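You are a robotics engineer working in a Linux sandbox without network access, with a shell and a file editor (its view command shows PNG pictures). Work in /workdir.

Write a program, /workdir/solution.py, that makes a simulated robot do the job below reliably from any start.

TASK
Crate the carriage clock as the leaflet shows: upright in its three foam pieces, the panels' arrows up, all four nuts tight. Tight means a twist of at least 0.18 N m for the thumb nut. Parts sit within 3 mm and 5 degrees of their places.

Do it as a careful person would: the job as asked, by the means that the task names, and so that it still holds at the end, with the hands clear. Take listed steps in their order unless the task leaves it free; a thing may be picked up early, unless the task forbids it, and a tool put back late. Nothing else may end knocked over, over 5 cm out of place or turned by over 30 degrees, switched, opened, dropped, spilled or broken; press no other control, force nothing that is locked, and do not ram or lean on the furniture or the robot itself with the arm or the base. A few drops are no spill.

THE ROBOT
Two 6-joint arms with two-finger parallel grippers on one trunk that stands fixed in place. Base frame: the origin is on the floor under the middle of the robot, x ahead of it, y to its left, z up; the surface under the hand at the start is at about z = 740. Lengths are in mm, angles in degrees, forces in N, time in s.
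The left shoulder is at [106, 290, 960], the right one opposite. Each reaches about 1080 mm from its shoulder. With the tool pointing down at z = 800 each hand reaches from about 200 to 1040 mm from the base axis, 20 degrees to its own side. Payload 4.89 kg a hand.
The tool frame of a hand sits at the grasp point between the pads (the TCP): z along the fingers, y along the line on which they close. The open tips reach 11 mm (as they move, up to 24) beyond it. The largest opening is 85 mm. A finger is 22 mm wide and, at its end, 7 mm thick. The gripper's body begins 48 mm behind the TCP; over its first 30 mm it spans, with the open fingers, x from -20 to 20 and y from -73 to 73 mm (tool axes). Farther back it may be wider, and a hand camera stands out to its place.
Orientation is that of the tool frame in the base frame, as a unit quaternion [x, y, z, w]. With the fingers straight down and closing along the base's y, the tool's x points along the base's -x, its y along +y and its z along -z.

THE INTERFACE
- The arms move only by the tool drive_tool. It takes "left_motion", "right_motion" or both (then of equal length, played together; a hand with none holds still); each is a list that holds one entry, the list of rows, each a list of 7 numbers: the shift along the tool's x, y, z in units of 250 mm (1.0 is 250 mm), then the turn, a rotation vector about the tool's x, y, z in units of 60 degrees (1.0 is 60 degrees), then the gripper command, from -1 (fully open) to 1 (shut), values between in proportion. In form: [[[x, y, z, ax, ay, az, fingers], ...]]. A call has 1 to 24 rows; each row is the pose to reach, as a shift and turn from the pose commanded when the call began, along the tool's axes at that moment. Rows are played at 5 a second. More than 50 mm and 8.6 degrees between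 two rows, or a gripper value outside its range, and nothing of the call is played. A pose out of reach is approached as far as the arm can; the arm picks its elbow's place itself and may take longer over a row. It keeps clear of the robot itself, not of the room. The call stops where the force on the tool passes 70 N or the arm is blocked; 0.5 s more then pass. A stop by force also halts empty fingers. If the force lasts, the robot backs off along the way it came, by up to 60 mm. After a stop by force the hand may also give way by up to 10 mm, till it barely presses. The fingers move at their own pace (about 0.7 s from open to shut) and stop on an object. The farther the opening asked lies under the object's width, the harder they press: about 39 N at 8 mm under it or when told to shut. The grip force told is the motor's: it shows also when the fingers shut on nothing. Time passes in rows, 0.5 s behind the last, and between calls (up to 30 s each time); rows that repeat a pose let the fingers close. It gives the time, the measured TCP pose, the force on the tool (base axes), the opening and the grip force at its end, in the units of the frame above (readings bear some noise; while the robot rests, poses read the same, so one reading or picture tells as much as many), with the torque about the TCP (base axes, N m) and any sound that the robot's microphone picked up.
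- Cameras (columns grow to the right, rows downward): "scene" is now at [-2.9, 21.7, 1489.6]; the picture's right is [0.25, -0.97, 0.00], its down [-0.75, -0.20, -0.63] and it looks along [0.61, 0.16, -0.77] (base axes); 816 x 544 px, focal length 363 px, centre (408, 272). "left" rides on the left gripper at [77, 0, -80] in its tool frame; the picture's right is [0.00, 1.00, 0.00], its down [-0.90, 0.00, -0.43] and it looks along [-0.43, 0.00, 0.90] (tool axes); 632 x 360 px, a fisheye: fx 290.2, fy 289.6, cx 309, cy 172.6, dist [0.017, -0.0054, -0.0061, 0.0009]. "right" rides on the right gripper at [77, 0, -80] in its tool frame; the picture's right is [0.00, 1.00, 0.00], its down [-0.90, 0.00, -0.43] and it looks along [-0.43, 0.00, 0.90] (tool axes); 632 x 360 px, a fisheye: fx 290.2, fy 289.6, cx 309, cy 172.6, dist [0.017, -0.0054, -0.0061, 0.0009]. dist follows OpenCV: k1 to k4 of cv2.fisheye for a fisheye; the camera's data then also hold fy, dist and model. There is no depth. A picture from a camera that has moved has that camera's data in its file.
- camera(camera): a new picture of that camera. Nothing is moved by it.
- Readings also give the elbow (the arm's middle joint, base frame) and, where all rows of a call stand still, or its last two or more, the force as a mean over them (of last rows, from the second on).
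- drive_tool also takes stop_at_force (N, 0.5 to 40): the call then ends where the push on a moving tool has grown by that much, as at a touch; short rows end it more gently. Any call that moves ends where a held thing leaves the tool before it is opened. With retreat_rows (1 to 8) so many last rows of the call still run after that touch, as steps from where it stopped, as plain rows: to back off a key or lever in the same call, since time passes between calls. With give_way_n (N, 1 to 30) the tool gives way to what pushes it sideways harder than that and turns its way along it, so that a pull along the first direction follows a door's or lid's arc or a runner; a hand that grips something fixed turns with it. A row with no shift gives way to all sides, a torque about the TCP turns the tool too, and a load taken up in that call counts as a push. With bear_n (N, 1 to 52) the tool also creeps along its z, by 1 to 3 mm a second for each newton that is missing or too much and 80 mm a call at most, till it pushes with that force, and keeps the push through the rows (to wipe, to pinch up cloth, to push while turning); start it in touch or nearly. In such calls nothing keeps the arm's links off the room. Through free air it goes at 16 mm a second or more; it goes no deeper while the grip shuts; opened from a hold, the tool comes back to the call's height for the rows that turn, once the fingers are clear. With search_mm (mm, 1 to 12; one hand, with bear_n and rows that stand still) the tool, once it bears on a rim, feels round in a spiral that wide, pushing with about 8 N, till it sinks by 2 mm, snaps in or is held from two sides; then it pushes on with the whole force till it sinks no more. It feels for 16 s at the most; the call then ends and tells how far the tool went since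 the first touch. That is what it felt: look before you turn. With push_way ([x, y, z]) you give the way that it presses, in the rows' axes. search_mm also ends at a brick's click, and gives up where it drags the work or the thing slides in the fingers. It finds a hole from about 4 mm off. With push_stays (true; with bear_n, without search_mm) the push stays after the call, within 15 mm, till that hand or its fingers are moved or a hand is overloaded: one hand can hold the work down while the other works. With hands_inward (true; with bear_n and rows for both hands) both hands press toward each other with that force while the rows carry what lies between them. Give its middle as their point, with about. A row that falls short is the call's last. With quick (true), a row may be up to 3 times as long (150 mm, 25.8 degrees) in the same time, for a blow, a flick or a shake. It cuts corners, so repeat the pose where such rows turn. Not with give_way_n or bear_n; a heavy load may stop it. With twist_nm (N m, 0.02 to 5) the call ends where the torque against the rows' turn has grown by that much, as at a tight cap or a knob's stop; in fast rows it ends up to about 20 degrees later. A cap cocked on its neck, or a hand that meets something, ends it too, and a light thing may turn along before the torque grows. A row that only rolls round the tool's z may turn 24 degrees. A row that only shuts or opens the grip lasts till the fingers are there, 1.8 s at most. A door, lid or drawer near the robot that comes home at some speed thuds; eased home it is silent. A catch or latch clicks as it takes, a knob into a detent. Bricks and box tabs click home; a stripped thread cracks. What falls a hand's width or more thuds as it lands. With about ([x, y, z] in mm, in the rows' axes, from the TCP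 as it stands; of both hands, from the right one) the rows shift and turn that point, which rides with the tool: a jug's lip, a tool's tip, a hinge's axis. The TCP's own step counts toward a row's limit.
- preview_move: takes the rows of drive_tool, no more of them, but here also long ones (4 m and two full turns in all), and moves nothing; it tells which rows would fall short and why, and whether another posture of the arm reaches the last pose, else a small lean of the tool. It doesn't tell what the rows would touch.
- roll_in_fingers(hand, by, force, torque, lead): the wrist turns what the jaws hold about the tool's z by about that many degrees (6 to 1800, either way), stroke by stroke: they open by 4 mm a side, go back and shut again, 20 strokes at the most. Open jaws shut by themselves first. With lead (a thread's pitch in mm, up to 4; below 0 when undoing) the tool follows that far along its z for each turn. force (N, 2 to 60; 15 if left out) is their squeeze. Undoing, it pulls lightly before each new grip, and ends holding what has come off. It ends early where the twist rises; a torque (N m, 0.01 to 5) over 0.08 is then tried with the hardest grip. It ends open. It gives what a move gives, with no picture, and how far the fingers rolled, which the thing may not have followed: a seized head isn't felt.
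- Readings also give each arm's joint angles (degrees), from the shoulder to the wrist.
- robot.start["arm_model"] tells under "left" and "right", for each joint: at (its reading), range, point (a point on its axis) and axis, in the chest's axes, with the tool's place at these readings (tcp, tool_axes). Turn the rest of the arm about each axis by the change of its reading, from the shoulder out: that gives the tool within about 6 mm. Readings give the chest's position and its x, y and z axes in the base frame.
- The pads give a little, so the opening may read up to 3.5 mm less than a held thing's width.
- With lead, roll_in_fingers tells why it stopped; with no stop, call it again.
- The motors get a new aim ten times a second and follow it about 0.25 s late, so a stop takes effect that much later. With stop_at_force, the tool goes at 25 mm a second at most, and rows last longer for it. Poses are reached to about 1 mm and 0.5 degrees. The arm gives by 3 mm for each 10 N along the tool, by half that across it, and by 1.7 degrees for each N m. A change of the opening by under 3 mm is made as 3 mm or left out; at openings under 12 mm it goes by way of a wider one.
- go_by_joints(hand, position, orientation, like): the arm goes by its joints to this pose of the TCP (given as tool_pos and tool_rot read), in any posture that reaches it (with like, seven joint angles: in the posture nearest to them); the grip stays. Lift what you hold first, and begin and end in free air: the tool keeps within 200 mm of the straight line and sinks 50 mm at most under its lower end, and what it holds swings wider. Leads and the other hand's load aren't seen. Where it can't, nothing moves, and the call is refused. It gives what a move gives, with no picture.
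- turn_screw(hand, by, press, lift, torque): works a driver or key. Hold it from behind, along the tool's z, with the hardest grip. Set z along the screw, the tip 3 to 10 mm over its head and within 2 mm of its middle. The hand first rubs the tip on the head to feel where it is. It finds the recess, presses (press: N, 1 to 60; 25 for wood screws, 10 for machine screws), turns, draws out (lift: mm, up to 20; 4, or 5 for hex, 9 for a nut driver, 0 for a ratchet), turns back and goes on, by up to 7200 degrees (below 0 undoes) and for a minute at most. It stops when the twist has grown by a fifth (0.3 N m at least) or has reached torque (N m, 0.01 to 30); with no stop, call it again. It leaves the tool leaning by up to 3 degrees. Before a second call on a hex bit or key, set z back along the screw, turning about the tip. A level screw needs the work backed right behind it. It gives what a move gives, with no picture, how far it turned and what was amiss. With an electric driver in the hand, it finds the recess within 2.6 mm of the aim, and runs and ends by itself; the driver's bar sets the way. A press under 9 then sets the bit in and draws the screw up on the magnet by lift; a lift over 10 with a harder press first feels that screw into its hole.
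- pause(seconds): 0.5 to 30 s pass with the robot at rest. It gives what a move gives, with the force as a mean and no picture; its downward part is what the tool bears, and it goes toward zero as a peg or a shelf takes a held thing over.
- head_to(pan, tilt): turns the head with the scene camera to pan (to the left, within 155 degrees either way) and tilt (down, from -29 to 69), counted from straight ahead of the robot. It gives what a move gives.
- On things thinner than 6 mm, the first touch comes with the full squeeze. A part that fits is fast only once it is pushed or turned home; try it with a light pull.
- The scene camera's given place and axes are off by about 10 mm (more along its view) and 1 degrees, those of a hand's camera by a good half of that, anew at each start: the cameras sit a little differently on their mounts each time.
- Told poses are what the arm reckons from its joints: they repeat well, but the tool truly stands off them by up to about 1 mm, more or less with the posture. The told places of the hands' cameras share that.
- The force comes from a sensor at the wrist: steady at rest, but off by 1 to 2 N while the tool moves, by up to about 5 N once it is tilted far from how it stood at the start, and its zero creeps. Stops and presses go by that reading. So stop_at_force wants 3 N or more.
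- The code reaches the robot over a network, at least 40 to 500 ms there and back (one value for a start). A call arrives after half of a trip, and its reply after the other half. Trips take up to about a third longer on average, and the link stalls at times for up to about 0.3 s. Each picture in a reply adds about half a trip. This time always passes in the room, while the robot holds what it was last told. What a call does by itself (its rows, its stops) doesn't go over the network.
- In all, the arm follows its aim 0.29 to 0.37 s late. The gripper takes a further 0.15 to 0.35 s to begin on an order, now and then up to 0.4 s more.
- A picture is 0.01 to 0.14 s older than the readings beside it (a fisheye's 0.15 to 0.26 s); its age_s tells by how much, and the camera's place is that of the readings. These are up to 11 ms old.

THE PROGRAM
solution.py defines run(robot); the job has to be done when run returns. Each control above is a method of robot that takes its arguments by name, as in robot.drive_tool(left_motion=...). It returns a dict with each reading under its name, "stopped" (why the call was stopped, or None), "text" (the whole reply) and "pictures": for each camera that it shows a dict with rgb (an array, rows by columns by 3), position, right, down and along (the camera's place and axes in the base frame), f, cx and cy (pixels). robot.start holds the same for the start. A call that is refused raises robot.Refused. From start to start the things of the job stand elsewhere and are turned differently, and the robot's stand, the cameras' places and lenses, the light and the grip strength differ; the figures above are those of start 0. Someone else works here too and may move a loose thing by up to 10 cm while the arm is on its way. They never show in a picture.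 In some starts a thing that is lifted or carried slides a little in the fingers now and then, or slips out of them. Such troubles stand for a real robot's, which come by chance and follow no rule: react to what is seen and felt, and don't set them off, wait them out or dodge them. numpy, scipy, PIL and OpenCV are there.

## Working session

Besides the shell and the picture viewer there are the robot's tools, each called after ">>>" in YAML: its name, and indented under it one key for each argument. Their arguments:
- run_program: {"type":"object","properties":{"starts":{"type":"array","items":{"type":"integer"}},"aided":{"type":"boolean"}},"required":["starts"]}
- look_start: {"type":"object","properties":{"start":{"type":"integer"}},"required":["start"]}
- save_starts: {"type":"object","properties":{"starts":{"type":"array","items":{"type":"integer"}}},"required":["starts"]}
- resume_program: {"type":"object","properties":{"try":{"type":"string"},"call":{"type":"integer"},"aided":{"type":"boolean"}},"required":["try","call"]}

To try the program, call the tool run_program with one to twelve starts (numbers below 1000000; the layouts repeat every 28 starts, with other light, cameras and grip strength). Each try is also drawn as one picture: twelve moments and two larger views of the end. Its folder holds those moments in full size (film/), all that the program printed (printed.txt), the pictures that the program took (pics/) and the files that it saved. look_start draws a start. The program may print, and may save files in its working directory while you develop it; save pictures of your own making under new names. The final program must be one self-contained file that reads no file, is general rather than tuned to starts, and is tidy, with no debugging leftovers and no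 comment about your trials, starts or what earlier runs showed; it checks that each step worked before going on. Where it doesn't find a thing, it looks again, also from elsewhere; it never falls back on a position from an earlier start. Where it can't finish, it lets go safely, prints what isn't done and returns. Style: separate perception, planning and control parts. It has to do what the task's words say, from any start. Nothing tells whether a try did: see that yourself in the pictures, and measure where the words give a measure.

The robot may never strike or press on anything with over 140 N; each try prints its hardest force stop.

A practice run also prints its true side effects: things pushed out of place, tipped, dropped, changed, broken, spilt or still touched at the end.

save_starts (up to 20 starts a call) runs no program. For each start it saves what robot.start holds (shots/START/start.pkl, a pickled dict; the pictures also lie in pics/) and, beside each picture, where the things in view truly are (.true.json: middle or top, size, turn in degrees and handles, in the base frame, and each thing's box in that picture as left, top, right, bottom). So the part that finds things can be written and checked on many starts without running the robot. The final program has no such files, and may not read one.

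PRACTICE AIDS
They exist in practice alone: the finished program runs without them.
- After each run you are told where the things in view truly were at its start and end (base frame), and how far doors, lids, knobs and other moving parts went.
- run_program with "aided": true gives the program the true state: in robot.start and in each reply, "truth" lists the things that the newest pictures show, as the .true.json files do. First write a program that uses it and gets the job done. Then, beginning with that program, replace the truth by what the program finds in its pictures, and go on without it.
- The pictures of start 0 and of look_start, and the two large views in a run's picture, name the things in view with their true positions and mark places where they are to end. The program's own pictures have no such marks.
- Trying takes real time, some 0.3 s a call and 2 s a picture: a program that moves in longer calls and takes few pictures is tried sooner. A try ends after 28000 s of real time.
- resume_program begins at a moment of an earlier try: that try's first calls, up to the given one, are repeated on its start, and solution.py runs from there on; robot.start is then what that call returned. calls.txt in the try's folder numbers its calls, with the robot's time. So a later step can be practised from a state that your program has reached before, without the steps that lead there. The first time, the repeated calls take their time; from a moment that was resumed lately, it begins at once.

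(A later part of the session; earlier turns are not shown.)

```bash
cd /workdir; grep -n -A22 "#419 " runs/015_start6/log.txt | cut -c1-300 | grep -v -E "(left|right)_(tool|joint|elbow|grip|finger|force)|chest|head pan"; for s in 6 12 17 22 24; do echo "-- $s"; grep -E "roll_|===== 1[5-8]" runs/015_start$s/log.txt | sed -e "s/by=1080 lead=1.0 torque=0.3 0//; s/M \[.*, \([^,]*\)\]/Mz \1/" | cut -c1-200; done | head -48
```

```text
747:   #419 roll_ l by=1080 lead=1.0 torque=0.3 0 t 1301.7 [792.3 114.0 922.4] F[-1.1 0.5 0.5] w 39.1 0.1  {'fingers rolled': 900.0, 'strokes': 6}  M [-0.1, -0.16, 0.01]
748- [-1.37, 0.38, 0.61]
749-left_ft_torque: [-0.1, -0.16, 0.01]
757-right_mean force: [-0.22, 0.37, -0.33]
758-right_ft_torque: [-0.11, -0.04, -0.06]
766-fingers rolled: 900.0
767-strokes: 6
768-   #420 roll_ l by=1080 lead=1.0 torque=0.3 0 t 1338.2 [791.9 114.2 922.0] F[-0.8 0.7 0.7] w 39.1 0.0 the twist at the wrist rose to the torque asked for {'fingers rolled': 199.0, 'strokes': 4}  M [-0.13, -0.14, 0.02]
-- 6
===== 15 nut call 395 t 1098.7 real 1521
   #418 roll_ l  t 1237.1 [791.6 114.3 925.6] F[-0.7 0.3 1.2] w 39.1 0.0  {'fingers rolled': 1080.0, 'strokes': 7}  Mz 0.02
   #419 roll_ l  t 1301.7 [792.3 114.0 922.4] F[-1.1 0.5 0.5] w 39.1 0.1  {'fingers rolled': 900.0, 'strokes': 6}  Mz 0.01
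   #420 roll_ l  t 1338.2 [791.9 114.2 922.0] F[-0.8 0.7 0.7] w 39.1 0.0 the twist at the wrist rose to the torque asked for {'fingers rolled': 199.0, 'strokes': 4}  Mz 0.02
===== 16 nut call 423 t 1343.5 real 2132
   #439 roll_ l  t 1469.0 [790.8 -21.6 925.4] F[-1.4 0.7 0.8] w 41.2 0.0  {'fingers rolled': 1070.0, 'strokes': 7}  Mz 0.03
   #440 roll_ l  t 1534.5 [790.8 -22.1 923.3] F[-0.8 0.9 1.2] w 41.2 0.1  {'fingers rolled': 900.0, 'strokes': 6}  Mz 0.02
   #441 roll_ l  t 1570.8 [790.7 -21.7 922.4] F[-1.1 0.6 0.8] w 41.2 0.0 the twist at the wrist rose to the torque asked for {'fingers rolled': 199.0, 'strokes': 4}  Mz 0.03
===== 17 nut call 444 t 1575.6 real 2607
   #459 roll_ l  t 1680.4 [655.8 114.3 927.1] F[-0.8 0.3 1.1] w 40.9 0.0  {'fingers rolled': 1070.0, 'strokes': 7}  Mz 0.03
   #460 roll_ l  t 1744.8 [655.3 114.9 925.8] F[-1.4 0.6 0.9] w 40.1 0.1  {'fingers rolled': 900.0, 'strokes': 6}  Mz 0.03
   #461 roll_ l  t 1773.8 [655.5 115.3 925.6] F[-1.4 0.2 1.4] w 39.1 0.1 the twist at the wrist rose to the torque asked for {'fingers rolled': 157.0, 'strokes': 3}  Mz 0.03
===== 18 nut call 464 t 1778.9 real 3019
   #497 roll_ l  t 1965.8 [654.6 -21.0 927.7] F[-1.3 0.3 1.2] w 39.1 0.2  {'fingers rolled': 1080.0, 'strokes': 7}  Mz 0.03
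   #498 roll_ l  t 2032.5 [654.4 -21.6 926.1] F[-1.2 0.0 0.8] w 39.1 0.0  {'fingers rolled': 900.0, 'strokes': 6}  Mz 0.04
   #499 roll_ l  t 2068.4 [654.2 -21.5 925.5] F[-0.6 0.0 0.6] w 39.1 0.1 the twist at the wrist rose to the torque asked for {'fingers rolled': 181.0, 'strokes': 4}  Mz 0.03
-- 12
===== 15 nut call 360 t 858.0 real 1173
   #379 roll_ l  t 969.4 [691.3 113.2 927.5] F[-0.7 -0.3 -0.2] w 40.1 0.0  {'fingers rolled': 1070.0, 'strokes': 7}  Mz 0.0
   #380 roll_ l  t 1034.5 [691.5 113.3 925.3] F[-0.3 -0.2 0.4] w 38.8 0.1  {'fingers rolled': 900.0, 'strokes': 6}  Mz 0.0
   #381 roll_ l  t 1070.2 [691.4 113.4 925.2] F[-0.5 0.0 0.0] w 38.8 0.2 the twist at the wrist rose to the torque asked for {'fingers rolled': 200.0, 'strokes': 4}  Mz 0.0
===== 16 nut call 384 t 1074.7 real 1674
   #414 roll_ l  t 1225.4 [693.1 -23.3 927.1] F[-0.4 -0.6 0.2] w 40.8 0.1  {'fingers rolled': 1080.0, 'strokes': 7}  Mz 0.01
   #415 roll_ l  t 1292.0 [693.2 -22.6 925.1] F[-0.8 -0.4 0.5] w 40.8 0.1  {'fingers rolled': 900.0, 'strokes': 6}  Mz 0.0
   #416 roll_ l  t 1336.6 [693.1 -22.8 924.9] F[-0.4 -0.8 0.8] w 40.8 0.1 the twist at the wrist rose to the torque asked for {'fingers rolled': 181.0, 'strokes': 5}  Mz -0.01
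===== 17 nut call 419 t 1340.9 real 2148
   #450 roll_ l  t 1501.0 [553.6 115.0 926.1] F[0.5 -0.4 0.1] w 39.4 0.0  {'fingers rolled': 1070.0, 'strokes': 7}  Mz 0.02
   #451 roll_ l  t 1567.6 [554.0 115.0 923.8] F[0.4 -1.0 0.4] w 38.8 0.0  {'fingers rolled': 900.0, 'strokes': 6}  Mz 0.02
   #452 roll_ l  t 1603.8 [554.0 114.9 923.8] F[1.0 -0.9 0.9] w 38.8 0.1 the twist at the wrist rose to the torque asked for {'fingers rolled': 186.0, 'strokes': 4}  Mz 0.02
===== 18 nut call 455 t 1608.5 real 2654
   #485 roll_ l  t 1756.8 [554.5 -21.1 928.1] F[0.0 -0.6 0.0] w 40.8 0.1  {'fingers rolled': 1080.0, 'strokes': 7}  Mz -0.02
   #486 roll_ l  t 1822.0 [553.5 -20.8 927.2] F[0.3 -0.6 1.3] w 40.8 0.0  {'fingers rolled': 900.0, 'strokes': 6}  Mz -0.01
   #487 roll_ l  t 1858.1 [554.2 -21.0 927.5] F[-0.3 -0.5 1.2] w 39.4 0.0 the twist at the wrist rose to the torque asked for {'fingers rolled': 200.0, 'strokes': 4}  Mz 0.01
-- 17
===== 15 nut call 387 t 934.8 real 1419
   #406 roll_ l  t 1047.9 [720.6 141.8 928.7] F[0.2 -0.9 0.3] w 38.9 0.1  {'fingers rolled': 1050.0, 'strokes': 7}  Mz -0.01
   #407 roll_ l  t 1112.1 [720.1 142.2 926.4] F[-0.2 -0.8 0.5] w 38.9 0.1  {'fingers rolled': 900.0, 'strokes': 6}  Mz 0.01
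   #408 roll_ l  t 1148.3 [720.6 142.2 925.9] F[-0.2 -1.1 0.1] w 38.4 0.2 the twist at the wrist rose to the torque asked for {'fingers rolled': 225.0, 'strokes': 4}  Mz 0.01
===== 16 nut call 411 t 1152.6 real 1867
   #454 roll_ r  t 1325.8 [725.4 3.8 925.2] F[0.8 -0.3 0.0] w 39.6 0.1  {'fingers rolled': 1030.0, 'strokes': 7}  Mz 0.0
   #455 roll_ r  t 1390.6 [726.1 4.1 923.4] F[0.0 0.9 -0.1] w 38.9 0.0  {'fingers rolled': 900.0, 'strokes': 6}  Mz -0.01
   #456 roll_ r  t 1427.0 [724.6 3.6 923.4] F[-0.4 0.7 -0.4] w 38.4 0.1 the twist at the wrist rose to the torque asked for {'fingers rolled': 251.0, 'strokes': 4}  Mz -0.01
===== 17 nut call 459 t 1431.6 real 2344
   #544 roll_ l  t 1729.1 [585.9 136.9 928.0] F[-0.3 -0.7 -0.1] w 38.9 0.1  {'fingers rolled': 1070.0, 'strokes': 7}  Mz 0.04
   #545 roll_ l  t 1793.8 [585.8 137.6 926.5] F[-0.5 -0.6 0.5] w 38.9 0.0  {'fingers rolled': 900.0, 'strokes': 6}  Mz 0.03
   #546 roll_ l  t 1829.2 [586.0 137.5 926.5] F[-0.1 -0.5 0.4] w 38.9 0.0 the twist at the wrist rose to the torque asked for {'fingers rolled': 200.0, 'strokes': 4}  Mz 0.02
===== 18 nut call 549 t 1833.5 real 2915
```

```bash
cd /workdir; ls runs/015_start6 | grep -v "^v\|^state" ; sed -n '415,424p' runs/015_start6/calls.txt | cut -c1-400; cat runs/015_start6/printed.txt | head
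```

```text
calls.txt
film
film.png
log.txt
pics
printed.txt
solution.py
415 1150.1 s camera
416 1153.4 s drive_tool
417 1168.0 s drive_tool
418 1237.1 s roll_in_fingers
419 1301.7 s roll_in_fingers
420 1338.2 s roll_in_fingers
421 1340.2 s drive_tool
422 1343.5 s drive_tool
423 1344.0 s camera
424 1351.3 s drive_tool
The clock is crated.
```

```bash
cd /workdir; W=150 dev/lg 015 14 "===== 7" | grep -v "^  view" | sed -e 's/ e\[.*//' | head -120
```

```text
===== 7 panel call 359 t 945.4 real 1330
== plan panel right slot [ 591 -311  801] tilt 0 lean -20 heading 82 open 22 22 cost 14.47
   #360 drive r  18 t 955.4 [588.7 -349.5 952.7] F[-0.4 0.4 0.5] w 22.4 0.1  
  track panel [0.8] [-0.01  0.64 -0.03  0.32 -0.12 -0.24]
   #362 drive r saf=4.0 2 t 959.2 [589.1 -330.2 902.6] F[-0.5 0.4 0.8] w 22.4 0.1  
  track panel [0.78] [-0.72 -0.22 -0.59 -0.08  0.07  0.02]
   #364 drive r saf=4.0 9 t 963.2 [590.8 -316.9 863.1] F[-0.4 0.0 0.7] w 22.4 0.0  
  short [ 0.78  0.13 -0.61]
   #365 drive r  2 t 965.5 [590.8 -316.0 863.3] F[-0.5 1.1 0.7] w 6.1 32.9  
   #366 drive r saf=3.9000000000000004 5 t 971.6 [591.2 -315.4 988.3] F[-0.5 1.5 -0.7] w 6.1 32.4  
  load panel [0.73 0.75] [ 0.81 -0.08 -0.76  0.11 -0.06  0.12]
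   #368 drive r  18 t 977.0 [725.3 87.6 1048.1] F[-0.4 0.5 -0.1] w 6.1 32.8  
   #369 drive r  5 t 979.0 [790.9 88.8 1050.4] F[-1.0 1.4 0.1] w 6.1 33.3  
  load panel [0.78 0.75] [-0.11 -0.02  0.    0.   -0.   -0.  ]
  crate [0.76] 575 [ 0.98  0.04  0.24 -0.01 -0.02 -0.21]
  off 2.1 [ -0.1   -1.8  -46.55]
   #371 drive r saf=5 3 t 982.9 [790.7 86.9 1003.8] F[-0.1 -0.1 0.0] w 6.1 32.2  
  load panel [0.73 0.68] [-0.06  0.02  0.   -0.   -0.    0.  ]
  crate [0.73] 669 [ 0.12 -0.53  0.24 -0.03 -0.03 -0.14]
  off 1.01 [-0.39  0.3   0.01]
   #373 drive r saf=4 18 t 986.4 [790.0 87.1 992.5] F[0.0 0.9 1.7] w 6.1 32.1 r8 (right hand): TOUCH  
  height 109.69
   #374 drive r bear_n=8.0 search_mm=2 2 t 1004.0 [789.2 91.5 984.6] F[-1.4 3.9 8.3] w 6.1 32.7  {'the right tool went since the first touch': [-0.5 4
   #375 drive r saf=6 10 t 1005.5 [789.3 91.5 983.4] F[-1.5 2.4 -0.2] w 6.1 32.7 r1 (right hand): TOUCH  
  height 100.59
   #376 drive r bear_n=8.0 search_mm=3 2 t 1018.4 [789.7 90.9 976.0] F[0.8 0.5 2.4] w 6.1 32.6 r2 (right hand): it sank and bears again or is held fro
   #377 drive r saf=6 10 t 1019.8 [789.6 91.3 975.6] F[0.5 1.3 2.3] w 6.1 32.4 r1 (right hand): TOUCH  
  height 92.79
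   #378 drive r bear_n=8.0 search_mm=4 2 t 1029.4 [786.8 91.3 969.5] F[-0.8 0.8 2.7] w 6.1 32.3 r2 (right hand): it sank and bears again or is held fr
   #379 drive r saf=6 9 t 1030.8 [787.0 91.0 970.0] F[-0.1 0.2 3.8] w 6.1 32.6 r1 (right hand): TOUCH  
  height 87.19
   #380 drive r bear_n=8.0 search_mm=5 2 t 1039.2 [784.6 92.2 958.9] F[0.2 0.3 3.2] w 6.1 32.3 r2 (right hand): it sank and bears again or is held fro
   #381 drive r saf=12 3 t 1043.5 [783.8 91.0 1039.2] F[-0.2 -0.1 -0.8] w 6.1 32.8  
   #382 drive r  15 t 1047.6 [789.8 87.4 1051.3] F[-0.7 0.9 0.3] w 6.1 32.8  
  load panel [0.19 0.62 0.46 0.67 0.43] [ -0.85  -0.22 -15.16  -0.19   3.76  -0.06]
  crate [0.27 0.16 0.06] 1030 [ 2.    1.16 -0.01  0.04 -0.02 -1.2 ]
   #384 drive r  5 t 1051.1 [723.7 87.8 1052.0] F[-0.4 0.6 -0.4] w 6.1 32.6  
   #385 drive r  18 t 1055.7 [709.8 77.8 1079.5] F[-0.2 0.2 -0.8] w 6.1 32.2  
   #387 drive r  14 t 1060.2 [691.1 109.6 1070.2] F[0.0 0.1 -1.0] w 6.1 33.0  
   #389 drive r  9 t 1063.8 [654.2 150.4 1089.8] F[1.0 0.7 -0.6] w 6.1 32.5  
   #391 drive r  9 t 1067.3 [683.5 93.1 1044.4] F[0.3 0.5 0.0] w 6.1 32.4  
   #392 drive r saf=5 1 t 1068.5 [683.4 92.5 1039.3] F[0.3 1.4 0.0] w 6.1 32.9  
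   #394 drive r  10 t 1072.2 [653.7 35.0 1090.1] F[0.2 0.4 -1.0] w 6.1 32.8  
   #396 drive r  9 t 1075.8 [714.6 44.0 1069.7] F[0.0 0.7 -0.8] w 6.1 32.3  
  crate [0.34 0.34 0.65] 5811 [10.14  7.78 -0.83 -0.07 -0.13 -7.79]
   #398 drive r  12 t 1083.2 [798.0 72.7 1035.5] F[-0.5 0.3 -0.3] w 6.1 32.4  
  load panel [0.52 0.69] [-0.71  0.06  0.25  0.24 -3.51  0.17]
  crate [0.74] 492 [ 0.62  0.43 -0.08 -0.02 -0.03 -0.02]
  off 4.87 [ -0.1   -1.31 -46.25]
   #400 drive r saf=5 3 t 1087.0 [797.8 71.3 989.3] F[0.0 0.3 0.1] w 6.1 32.4  
  load panel [0.72 0.77] [-0.04  0.06  1.91 -0.14  0.78 -0.03]
  crate [0.75] 664 [-0.68 -0.51 -0.38 -0.01 -0.03 -0.27]
  off 1.14 [-0.23  0.27  1.44]
   #402 drive r saf=4 18 t 1094.7 [797.6 71.8 879.8] F[-0.4 1.1 0.3] w 6.1 32.2 r14 (right hand): TOUCH  
  height 10.06
   #403 drive r bear_n=8.0 search_mm=2 2 t 1097.9 [798.8 70.8 870.0] F[0.8 1.5 3.1] w 6.1 32.6 r2 (right hand): it sank and bears again or is held fro
   #404 drive r  2 t 1099.8 [798.3 70.8 870.9] F[0.2 0.1 2.5] w 22.1 0.0  
   #405 drive r  11 t 1103.1 [798.6 70.6 930.7] F[-0.9 1.4 -0.2] w 22.1 0.0  
  crate [0.76] 917 [-0.11  0.06 -0.17 -0.11 -0.04  0.26]
  track panel [0.81] [-1.31 -0.13 -1.5  -0.05 -0.59 -0.05]
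  seated panel 0.78 False [ 0.37  0.48 -0.   -0.    0.    0.23]
===== 8 panel call 406 t 1103.1 real 1624
== plan panel right slot [ 627 -323  801] tilt 4 lean -10 heading 83 open 22 22 cost 11.42
   #407 drive r  9 t 1108.1 [730.9 71.1 949.0] F[0.1 0.8 0.5] w 22.1 0.0  
   #408 drive r  14 t 1111.9 [611.6 -360.1 955.2] F[-0.6 0.7 -0.4] w 22.1 0.0  
  track panel [0.78] [-1.22  0.24 -0.36  0.05  0.03 -0.38]
   #410 drive r saf=4.0 2 t 1115.8 [615.8 -350.1 904.0] F[-0.1 0.2 0.4] w 22.1 0.0  
  track panel [0.79] [-0.47 -0.71 -0.54 -0.24  0.14  0.25]
   #412 drive r saf=4.0 8 t 1119.6 [620.8 -343.8 861.9] F[-0.4 0.4 0.6] w 22.1 0.0  
  short [ 0.34 -0.67 -0.2 ]
   #413 drive r  2 t 1121.7 [620.9 -343.8 861.9] F[-0.1 0.4 0.9] w 6.1 32.1  
   #414 drive r saf=3.9000000000000004 4 t 1127.5 [620.7 -343.1 981.1] F[-0.1 0.9 -0.7] w 6.1 32.4  
  load panel [0.82 0.83] [ 0.03 -0.17  0.18  0.08  0.84  0.28]
   #416 drive r  5 t 1130.3 [621.2 -342.5 1046.3] F[-0.3 0.5 -0.9] w 6.1 32.8  
   #417 drive r  17 t 1134.8 [717.9 154.3 1049.8] F[-0.2 -0.1 -1.0] w 6.1 32.4  
  load panel [0.7 0.73] [-0.58  0.18  1.11 -0.07 -0.31 -0.31]
  crate [0.78] 1181 [-0.06 -0.22 -0.58 -0.15  0.03  0.17]
  off 1.9 [ -0.8   -0.96 -45.93]
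   #419 drive r saf=5 3 t 1138.7 [717.3 153.0 1004.8] F[0.7 0.7 -0.8] w 6.1 32.9  
  load panel [0.76 0.74] [ 0.04  0.01  0.   -0.   -0.    0.  ]
  crate [0.79] 1104 [-0.06 -0.17 -0.18 -0.09  0.02 -0.01]
  off 0.93 [-0.3   0.22 -0.56]
   #421 drive r saf=4 18 t 1142.1 [716.8 153.8 991.9] F[0.5 0.8 1.7] w 6.1 32.0 r8 (right hand): TOUCH  
  height 108.66
   #422 drive r bear_n=8.0 search_mm=2 2 t 1159.8 [716.9 152.2 990.7] F[0.5 2.0 6.0] w 6.1 32.2  {'the right tool went since the first touch': [0.2 -1
   #423 drive r saf=6 12 t 1161.5 [717.6 151.7 990.5] F[0.1 -0.2 -0.3] w 6.1 32.3 r3 (right hand): TOUCH  
  height 107.26
   #424 drive r bear_n=8.0 search_mm=3 2 t 1179.2 [718.2 149.9 987.7] F[0.9 2.3 7.3] w 6.1 32.4  {'the right tool went since the first touch': [0.6 -1
   #425 drive r saf=6 11 t 1180.8 [718.1 149.7 987.0] F[1.6 -0.2 -1.1] w 6.1 32.4 r2 (right hand): TOUCH  
  height 103.76
   #426 drive r bear_n=8.0 search_mm=4 2 t 1198.4 [717.1 149.6 984.3] F[5.1 -1.4 7.2] w 6.1 32.6  {'the right tool went since the first touch': [-0.8 
   #427 drive r saf=6 10 t 1199.9 [716.3 150.4 984.1] F[1.2 0.0 0.4] w 6.1 32.2 r1 (right hand): TOUCH  
  height 100.86
   #428 drive r bear_n=8.0 search_mm=5 2 t 1217.6 [721.7 150.1 981.3] F[1.2 2.8 5.5] w 6.1 32.8  {'the right tool went since the first touch': [5.6 -0
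   #429 drive r saf=12 2 t 1221.4 [721.6 149.3 1047.8] F[0.4 0.5 -0.5] w 6.1 32.4  
   #430 drive r  5 t 1223.5 [717.3 152.9 1051.3] F[0.9 0.2 -1.0] w 6.1 32.5  
  load panel [0.49 0.63 0.56 0.64 0.61] [-3.72 -0.12 -2.78 -0.14 13.49  0.11]
  crate [0.8] 1158 [-1.93 -1.92 -0.23 -0.1   0.02  1.57]
  off 20.31 [ -6.22   2.32 -51.15]
   #432 drive r saf=5 5 t 1228.0 [711.1 155.2 1000.5] F[0.2 0.6 -0.8] w 6.1 32.1  
  load panel [0.73 0.74] [-2.14  0.02 -0.95  0.18  1.38 -0.04]
  crate [0.78] 879 [ 0.24 -0.09 -0.4  -0.02 -0.06 -0.01]
  off 2.99 [-1.5  -0.06 -2.43]
   #434 drive r saf=5 2 t 1230.3 [709.3 155.4 998.0] F[0.8 0.3 -0.7] w 6.1 32.5  
  load panel [0.76 0.74] [-0.01  0.01 -0.   -0.    0.    0.  ]
  crate [0.78] 846 [ 0.06  0.04 -0.32 -0.03 -0.06 -0.02]
  off 0.77 [ 0.39 -0.41  0.15]
   #436 drive r saf=4 18 t 1233.8 [709.7 155.7 987.4] F[0.7 0.3 -0.4] w 6.1 32.5 r8 (right hand): TOUCH  
  height 110.25
   #437 drive r bear_n=8.0 search_mm=2 2 t 1251.5 [710.6 156.3 986.0] F[0.0 0.1 6.0] w 6.1 32.3  {'the right tool went since the first touch': [0.9 0.
   #438 drive r saf=6 13 t 1253.2 [710.9 155.8 985.1] F[0.4 -0.1 0.1] w 6.1 32.0 r4 (right hand): TOUCH  
  height 107.95
   #439 drive r bear_n=8.0 search_mm=3 2 t 1270.9 [711.2 154.1 982.5] F[1.2 1.3 5.9] w 6.1 32.6  {'the right tool went since the first touch': [0.5 -1
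   #440 drive r saf=6 11 t 1272.5 [712.1 154.0 981.7] F[2.7 -0.1 -1.0] w 6.1 32.6 r2 (right hand): TOUCH  
  height 104.55
   #441 drive r bear_n=8.0 search_mm=4 2 t 1290.1 [711.4 151.4 978.7] F[6.1 -0.2 7.3] w 6.1 32.2  {'the right tool went since the first touch': [-0.8 
   #442 drive r saf=6 10 t 1291.6 [710.2 151.3 978.5] F[1.9 0.6 -0.1] w 6.1 32.4 r1 (right hand): TOUCH  
  height 101.35
   #443 drive r bear_n=8.0 search_mm=5 2 t 1309.3 [705.4 148.8 977.7] F[7.5 -1.7 8.4] w 6.1 32.4  {'the right tool went since the first touch': [-4.8 
   #444 drive r saf=12 2 t 1313.0 [703.4 149.9 1040.0] F[0.4 0.4 -0.8] w 6.1 32.5  
```

```bash
cd /workdir; cat src/e_scene.py
```

```text
from d_finding import *


# ======================================================================
# Perception: what is known about the bench
# ======================================================================

BENCH_GRID = (np.arange(300.0, 800, 10), np.arange(-500.0, 700, 10))
LARGE_KINDS = ("base", "cradle", "collar", "pad", "clock", "top", "bar")
SEEN, GONE = 0.40, 0.27     # merits of a body that a close view confirms, and rules out
SOME_COLOUR = 0.35          # the share of its colour that a known body still shows in shade or glare
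SEATED = (0.8, 0.8, 0.02, 0.02, 0.02, 1.5)      # the play of a part in the crate
LYING = (2, 2, 2, 2, 2, 2)

# How a held part may lie otherwise than thought, in the tool's axes.
FIRM = (0.3, 0.1, 0.01, 0.01, 0.01, 0.01)
SLID = (2, 0.3, 2, 0.4, 3, 0.5)
FLOATING = (2, 1, 2, 1.5, 1.5, 1)


def in_tool_axes(body, spread):
    """The covariance of a held body's pose."""
    back = inv(body.T)
    carry = block_diag(back[:3, :3], back[:3, :3])
    carry[:3, 3:] = np.radians(np.cross(back[:3, 3], back[:3, :3].T).T)
    return carry @ np.diag(np.square(spread)) @ carry.T


class Scene:
    """The bodies on the bench and in the crate, clutter that is none of them, and where the bench is bare."""

    def __init__(self):
        self.bodies = []
        self.clutter = np.zeros((0, 3))
        self.bare = np.zeros([len(axis) for axis in BENCH_GRID], bool)

    @property
    def base(self):
        return next((body for body in self.bodies if body.kind == "base"), None)

    def loose(self, kind):
        return [body for body in self.bodies if body.kind == kind and not body.sits_on]

    def packed(self, *kinds):
        return [body for body in self.bodies if body.sits_on and (body.kind in kinds or not kinds)]

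    def lacking(self, kind):
        return LOOKS[kind].count - sum(body.kind == kind for body in self.bodies)

    def without(self, *bodies):
        return [body for body in self.bodies if body not in bodies]

    def begin(self, views_by_hand):
        """Calibrate the hands' cameras on a first survey, and find what it shows."""
        pads, views = [], sum(views_by_hand, [])
        for own in views_by_hand:
            pads += calibrate_on_fingers(own)
            calibrate_tint(own)
        finder = Finder(views)
        finder.add_missing(self.bodies, LARGE_KINDS, SURE)
        free = {**{view.mount: MOUNT_SPREAD for view in views}, **{body: RESTING for body in self.bodies}}
        fit(free, views, fixed=pads, arm_spread=ARM_SPREAD, reaches=(4, 3, 2))
        self._find(finder)
        self._map(finder)

    def search(self, views, wanted=None):
        """Bring the loose things up to date with new views; a wanted kind is sought lying anyhow, too."""
        finder = Finder(views)
        for body in [body for body in self.bodies if body.kind != "base" and not body.sits_on]:
            near = best_views(body, views, 4)
            if sum(shown_share(body, view, self.bodies) > 0.4 for view in near) >= 3:
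                if finder.settle(body, self.bodies, SOME_COLOUR) < SEEN - LOOKS[body.kind].doubt:
                    self.bodies.remove(body)
        self._find(finder)
        if wanted:
            finder.add_missing(self.bodies, [wanted], LIKELY, anyhow=True)
        self.clutter = self._unexplained(self.clutter)

    def _find(self, finder):
        had_base = self.base
        for least in (SURE, LIKELY):
            finder.add_missing(self.bodies, LOOKS, least)
        if self.base and not had_base or not self.packed():
            self._face_robot()

    def _face_robot(self):
        """The base looks the same from four sides: its front is the side that faces the robot."""
        if self.base:
            off = -90 - yaw_of(self.base.T)
            self.base.T = self.base.T @ pose(rot=rot_z(off - wrap(off, 90)))

    def _unexplained(self, points):
        return points[inside_share(points[:, None], self.bodies, 9.0) == 0]

    def _map(self, finder):
        lengths = np.linalg.norm(finder.lines[:, 1] - finder.lines[:, 0], axis=1)
        points = np.concatenate([np.linspace(*line, int(length / 6) + 2) for line, length in zip(finder.lines, lengths)]
                                + [np.zeros((0, 3))])
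        points = self._unexplained(points[points[:, 2] > TABLE_Z + 15])
        self.clutter = points[cKDTree(points).query_ball_point(points, 15, return_length=True) > 9]
        spots = grid_points(*BENCH_GRID, [TABLE_Z])
        hits, seen = np.zeros(len(spots)), np.zeros(len(spots))
        for view in finder.views:
            cells = view.cells(view.project(spots))
            shown = view.clear[cells] & (np.linalg.norm(spots[:, :2] - view.camera[:2, 3], axis=1) < 280)
            shown[shown] = ~hidden(spots[shown], view, self.bodies, fingers=False)
            hits, seen = hits + (view.mask("mat")[cells] & shown), seen + shown
        covered = inside_share(spots[:, None], self.bodies, 10.0) > 0
        self.bare = ndimage.binary_closing(((hits > 0.6 * seen) | covered).reshape(self.bare.shape))

    def bare_spots(self, radius):
        """Points of the bench that have nothing but the job's things within a radius."""
        room = ndimage.distance_transform_edt(self.bare, sampling=10.0)
        return grid_points(*BENCH_GRID, [TABLE_Z])[room.ravel() > radius]

    def track(self, part, views):
        """Refit a part to close views, if they show it there or nearby; tells its merit."""
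        level, kept = set_down(part.kind, part.T[None])
        kept = kept[0] and not part.sits_on and part.T[2, 2] > 0
        spread = np.minimum(LOOKS[part.kind].spread if kept else LYING, 3)
        start, tried = part.T, []
        for width in (0, 1, 4):
            part.T = level[0] if kept and part.kind != "panel" else start
            if width:
                climb(part, views, np.where(spread < 2, spread, spread * width), (1.0, 0.5, 0.25, 0.12), 500)
            fit({part: spread}, views, self.bodies, reaches=(6, 4, 3, 2))
            tried.append((merit(part, views, self.bodies, SOME_COLOUR) - LOOKS[part.kind].doubt * bool(width), part.T))
            if tried[-1][0] > 0.73 - LOOKS[part.kind].doubt:
                break
        worth, found = max(tried, key=lambda t: t[0])
        part.T = found if worth > SEEN else start
        note("  track", part.kind, [round(t[0], 2) for t in tried], twist_between(start, found))  # dev
        return worth

    def track_load(self, load, view, floating):
        """Refit a held part, which keeps its place unless the view shows that it slid; tells its merit."""
        start, doubt, tried = load.T, LOOKS[load.kind].doubt, []
        slips = grid_points((0, -5, 5, -10, 10), (0, -5, 5, 10), (0, -6, 6, -12, 12, -20, 20))
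        pivot = pose((0, 0, tip_reach(view.opening) - 10))
        stack = pivot @ poses(slips[:, [0, 0, 1]] * (1, 0, 1), spin(slips[:, 2:] * (0, 1, 0))) @ inv(pivot) @ start
        votes = edge_votes(load.shape, view.tool @ stack, view, 200)[0]
        guesses = [(start, FIRM, 0), (start, SLID, doubt)] + [(T, SLID, doubt + 0.03) for T in stack[np.argsort(-votes)[:3]]]
        for load.T, spread, handicap in guesses:
            fit({load: in_tool_axes(load, FLOATING if floating else spread)}, [view], self.bodies,
                reaches=(10, 6, 3, 2) if handicap else (5, 3, 2))
            tried.append((merit(load, [view], self.bodies, SOME_COLOUR) - handicap, load.T))
            if len(tried) == 2 and max(worth for worth, _ in tried) > 0.73 - 2 * doubt:
                break
        worth, found = max(tried, key=lambda t: t[0])
        load.T = found if worth > GONE else start
        note("  load", load.kind, [round(t[0], 2) for t in tried], twist_between(pose(), found @ inv(start)))  # dev
        return worth

    def seat(self, part, slot, views):
        """Count a part as packed if the views show it in its slot, else as loose where it seems to be."""
        part.T, part.sits_on = slot.T, self.base
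        self.track_crate(views)
        seated, worth, doubt = part.T, merit(part, views, self.bodies, SOME_COLOUR), LOOKS[part.kind].doubt
        elsewhere = self.track(part, views) > worth + doubt + 0.04 and gap(seated, part.T)[0] > 2.5
        off = np.abs(twist_between(slot.T, seated))
        note("  seated", slot.kind, round(worth, 2), elsewhere, twist_between(slot.T, seated))  # dev
        if worth > SEEN - doubt and not elsewhere:
            part.T = seated
            if off[:2].max() < slot.play[0] and off[5] < slot.play[1]:
                return True
        part.T, part.sits_on = part.world, None
        return False

    def track_crate(self, views, load=None):
        """Refit the base and what is packed on it; tells whether the views show them there or nearby."""
        base, packed = self.base, self.packed()
        crate, others = [base] + packed, self.bodies + ([load] if load else [])
        base.T = flat_pose(*base.T[:2, 3], TABLE_Z, yaw_of(base.T))
        start, tried = [body.T for body in crate], []
        for width in (0, 1, 4):
            for body, T in zip(crate, start):
                body.T = T
            if width:
                climb(base, views, np.multiply((4, 4, 0, 0, 0, 2), width), (1.0, 0.5, 0.25, 0.12), 400,
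                      self.packed("post", "top", "bar"))
            free = {base: (2, 2, 0.5, 0.08, 0.08, 1), **{part: SEATED for part in packed}}
            matches = fit(free, views, others, reaches=(5, 3, 2))
            votes = np.concatenate([match.agreement() for match in matches] + [np.zeros(10)])
            tried.append((votes.mean() - 0.02 * width, [body.T for body in crate]))
            if tried[0][0] > 0.58:
                break
        worth, found = max(tried, key=lambda t: t[0])
        for body, T in zip(crate, found if worth > SEEN else start):
            body.T = T
        note("  crate", [round(t[0], 2) for t in tried], len(votes), twist_between(start[0], found[0]))  # dev
        return worth > SEEN

    def find_crate(self, views):
        """Look for a crate that has been moved far; tells whether it was found."""
        base = self.base
        for found in Finder(views).find("base", 1, self.without(base, *self.packed()), LIKELY - 0.1):
            off = yaw_of(base.T) - yaw_of(found.T)
            base.T = found.T @ pose(rot=rot_z(off - wrap(off, 90)))
            return True
        return False

    def room_for(self, slot):
        """Where in its slot's frame a part fits best: a panel has to meet the grooves of its two posts."""
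        posts = self.packed("post")
        if slot.kind != "panel" or len(posts) < 4:
            return pose()
        grooves = np.vstack([apply(inv(slot.T) @ post.T, [(11, 0, 0), (0, 11, 0)]) for post in posts])
        left, right = sorted(grooves[np.argsort(np.abs(grooves[:, 1]))[:2]], key=lambda groove: groove[0])
        return flat_pose(*(left + right)[:2] / 2, 0, math.degrees(math.atan2(*(right - left)[1::-1])))
```

```bash
cd /workdir; sed -n 95,231p src/b_shapes.py; cat dev/show.py | head -30; grep -n "view" runs/015_start14/log.txt | awk -F: '$1>0' | tail -1; grep -A3 -E "#(371|419|434) " runs/015_start14/log.txt | grep view
```

```text
                lo, hi = planes[0][first], planes[0][start]
                if convex:
                    self.ridges.append([np.array([t, planes[1][j], planes[2][k]]) @ axes for t in (lo, hi)] + [normals[0]])
                count = int(max(2, round((hi - lo) / step)))
                for t in np.linspace(lo, hi, 2 * count + 1)[1::2]:
                    point = np.array([t, planes[1][j], planes[2][k]]) @ axes
                    self._add_point(point, axes[0], *normals, widths, 0)

    @staticmethod
    def _face_width(is_face, plane, index, upward):
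        end = index
        while is_face[end + upward]:
            end += 1 if upward else -1
        return abs(plane[end] - plane[index])


def block(length, width, z0, z1, x=0.0, y=0.0):
    return (x - length / 2, x + length / 2, y - width / 2, y + width / 2, z0, z1)


TABLE_Z = 740.0
CORNERS = [(-1, -1), (1, -1), (1, 1), (-1, 1)]
ROD_OFFSET = 68.0
ROD_XY = [(ROD_OFFSET * a, ROD_OFFSET * b) for a, b in CORNERS]
DECK_Z = 26.0
ROD_TOP_Z = 172.0
NUT_HEIGHT = 16.0


def foam(height, cuts):
    notches = [block(23, 23, 0, height, 63 * a, 63 * b) for a, b in CORNERS]
    return Shape([block(126, 126, 0, height)], notches + cuts)


# Each part has its origin in the middle of its underside (a post: in its middle).
SHAPES = {
    "base": Shape([block(170, 170, 16, DECK_Z)]
                  + [block(40, 40, 0, 16, 64 * a, 64 * b) for a, b in CORNERS]
                  + [block(104, 10, DECK_Z, 34, y=79 * a) for a in (-1, 1)]
                  + [block(10, 104, DECK_Z, 34, x=79 * a) for a in (-1, 1)],
                  rings=[(x, y, ROD_TOP_Z, -2.8, 1) for x, y in ROD_XY],
                  rods=[(x, y, DECK_Z + 10, ROD_TOP_Z - 3, 2.8) for x, y in ROD_XY],
                  extras=[block(6, 6, DECK_Z, ROD_TOP_Z, x, y) for x, y in ROD_XY]),
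    "cradle": foam(34, [block(51, 51, 12, 34)]),
    "collar": foam(54, [block(51, 51, 0, 54)]),
    "pad": foam(20, [block(27, 33, 0, 20, x=30 * a) for a in (-1, 1)]),
    "clock": Shape([block(47, 47, 0.9, 6), block(44.6, 44.6, 6, 62.5), block(47, 47, 62.5, 66.8)],
                   extras=[block(44, 44, 0, 1), block(30, 6, 66.8, 75)]),
    "post": Shape([block(30, 30, -55, 55)],
                  [block(8, 8, -55, 55), block(12, 8, -55, 55, x=15), block(8, 12, -55, 55, y=15)]),
    "panel": Shape([block(116, 6, 0, 109)]),
    "top": Shape([block(170, 170, 0, 6), block(90, 18, 6, 20)], rings=[(x, y, 6, -4.2, 1) for x, y in ROD_XY]),
    "bar": Shape([block(170, 24, 0, 12)], rings=[(ROD_OFFSET * a, 0, 12, -4.2, 1) for a in (-1, 1)]),
    "nut": Shape(rings=[(0, 0, NUT_HEIGHT, 13.6, 1), (0, 0, NUT_HEIGHT, -3.0, 1), (0, 0, 5, 13.6, -1),
                        (0, 0, 0, 8.5, -1), (0, 0, 0, -3.0, -1)],
                 rods=[(0, 0, 6, NUT_HEIGHT, 13.6), (0, 0, 0, 4, 8.5)],
                 extras=[block(*size, 5, NUT_HEIGHT) for size in ((26, 7), (23, 13), (13, 23), (7, 26))]
                 + [block(12, 12, 0, 5)], step=2.5),
    "pegboard": Shape([block(110, 110, 0, 8)], extras=[block(6, 6, 8, 26, 34 * a, 34 * b) for a, b in CORNERS]),
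    "rack": Shape([block(150, 150, 0, 6)]),
}
END_OVER_END = pose(rot=rot_z(90) @ rot_x(180))     # leaves a post looking the same


def tip_reach(opening):
    """How far the finger tips reach beyond the TCP; they swing on a four-bar linkage."""
    return -32.6 + math.sqrt(57.15 ** 2 - (min(opening, 86) / 2 - 5.2) ** 2)


def both_fingers(blocks):
    return blocks + [(x0, x1, -y1, -y0, z0, z1) for x0, x1, y0, y1, z0, z1 in blocks]


@lru_cache(maxsize=None)
def hand_shape(opening):
    """Fingers, links, body and camera in the tool frame, for an opening in whole mm."""
    half, tip = opening / 2, tip_reach(opening)
    links = [(-11, 11, half, half + 7.5, tip - 42, tip),
             (-11, 11, half, half + 14, tip - 44, tip - 9),
             (-14, 14, half, half + 31, tip - 62, tip - 44),
             (-19, 19, min(half + 2, 20), (half + 104) / 2, -70, tip - 58),
             (-19, 19, 0, 73, -105, -66)]
    body = [block(40, 50, -105, -48), block(76, 44, -190, -100), block(44, 76, -190, -100),
            block(62, 62, -190, -100), (-56, -30, -16, 16, -125, -87),
            (30, 64, -6, 6, -134, -108), (62, 100, -15, 15, -125, -88)]
    return Shape(both_fingers(links) + body, step=5.0)


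def pad_shape(opening):
    """The two grey finger pads as the hand's own camera sees them."""
    half, tip = opening / 2, tip_reach(opening)
    return Shape(both_fingers([(-10.8, 10.8, half + 0.1, half + 6.9, tip - 38.2, tip - 3.4)]), step=1.5)


@dataclass(eq=False)
class Body:
    """A shape at a pose T: in the base frame, in the frame of the body it sits on, or in a hand's tool frame."""
    kind: str
    T: np.ndarray
    on_hand: bool = False
    shape: Shape = None
    sits_on: object = None
    support: float = 0.0
    only_in: object = None

    def __post_init__(self):
        self.shape = self.shape or SHAPES[self.kind]

    @property
    def world(self):
        return self.sits_on.T @ self.T if self.sits_on else self.T

    def pose_in(self, view):
        return view.tool @ self.T if self.on_hand else self.world

    @property
    def centre(self):
        return apply(self.world, self.shape.centre)

    @property
    def corners(self):
        return apply(self.world, self.shape.corners)


def clearance(shape, T, bodies, enough=12.0):
    """The least gap between a shape at a pose and some bodies, negative where they overlap."""
    least = enough
    for body in bodies:
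        if np.linalg.norm(apply(T, shape.centre) - body.centre) > shape.radius + body.shape.radius + enough:
            continue
        between = inv(body.world) @ T
        for a, b, D in ((shape, body.shape, between), (body.shape, shape, inv(between))):
            points = apply(D, a.points)
            points = points[within(points, b.bounds, max(least, 0.0))]
            if len(points):
                least = min(least, float(box_distance(points, b.solids).min()))
    return least
"""show.py RUNDIR n1 n2 ... [-s scale] [-c cols] [-r 1 raw] [-x crop]: overlay dumps into /tmp/a.png"""
from dv import *
def get(d,n):
    if not d[0].isdigit() or '_' not in d: raise ValueError(d)
    D=pickle.load(open(f'/workdir/runs/{d}/v{int(n):03d}.pkl','rb'))
    m=Mount(); m.T,m.tint=D['mount']; v=View(D['pic'],m,D['tool'],D['w']); v.name=f'{d}:{n}'
    return v,[Body(k,T,oh) for k,T,oh in D['bodies'] if k in SHAPES]
if __name__=='__main__':
    a=sys.argv[1:]; o={'-s':'1.5','-c':'2','-r':'0','-x':''}
    for k in o:
        if k in a: i=a.index(k); o[k]=a[i+1]; del a[i:i+2]
    ims=[];d=None
    for n in a:
        if '_' in n: d=n.replace('_','_start') if 'start' not in n else n; continue
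        v,B=get(d,n); ims.append(overlay(v,B if o['-r']=='0' else [],float(o['-s']),eval(o['-x']) if o['-x'] else None))
    grid(ims,'/tmp/a.png',int(o['-c']))
913:  view 213 r
  view 155 r
  view 170 r
  view 173 r
```

```bash
cd /workdir; dev/py dev/show.py 015_14 155 170 -s 1.9 -c 1; cp /tmp/a.png /tmp/b.png;  dev/py dev/show.py 015_14 155 170 -s 3.2 -c 2 -r 1 -x "(210,60,410,330)"
```

```text
(no output)
```

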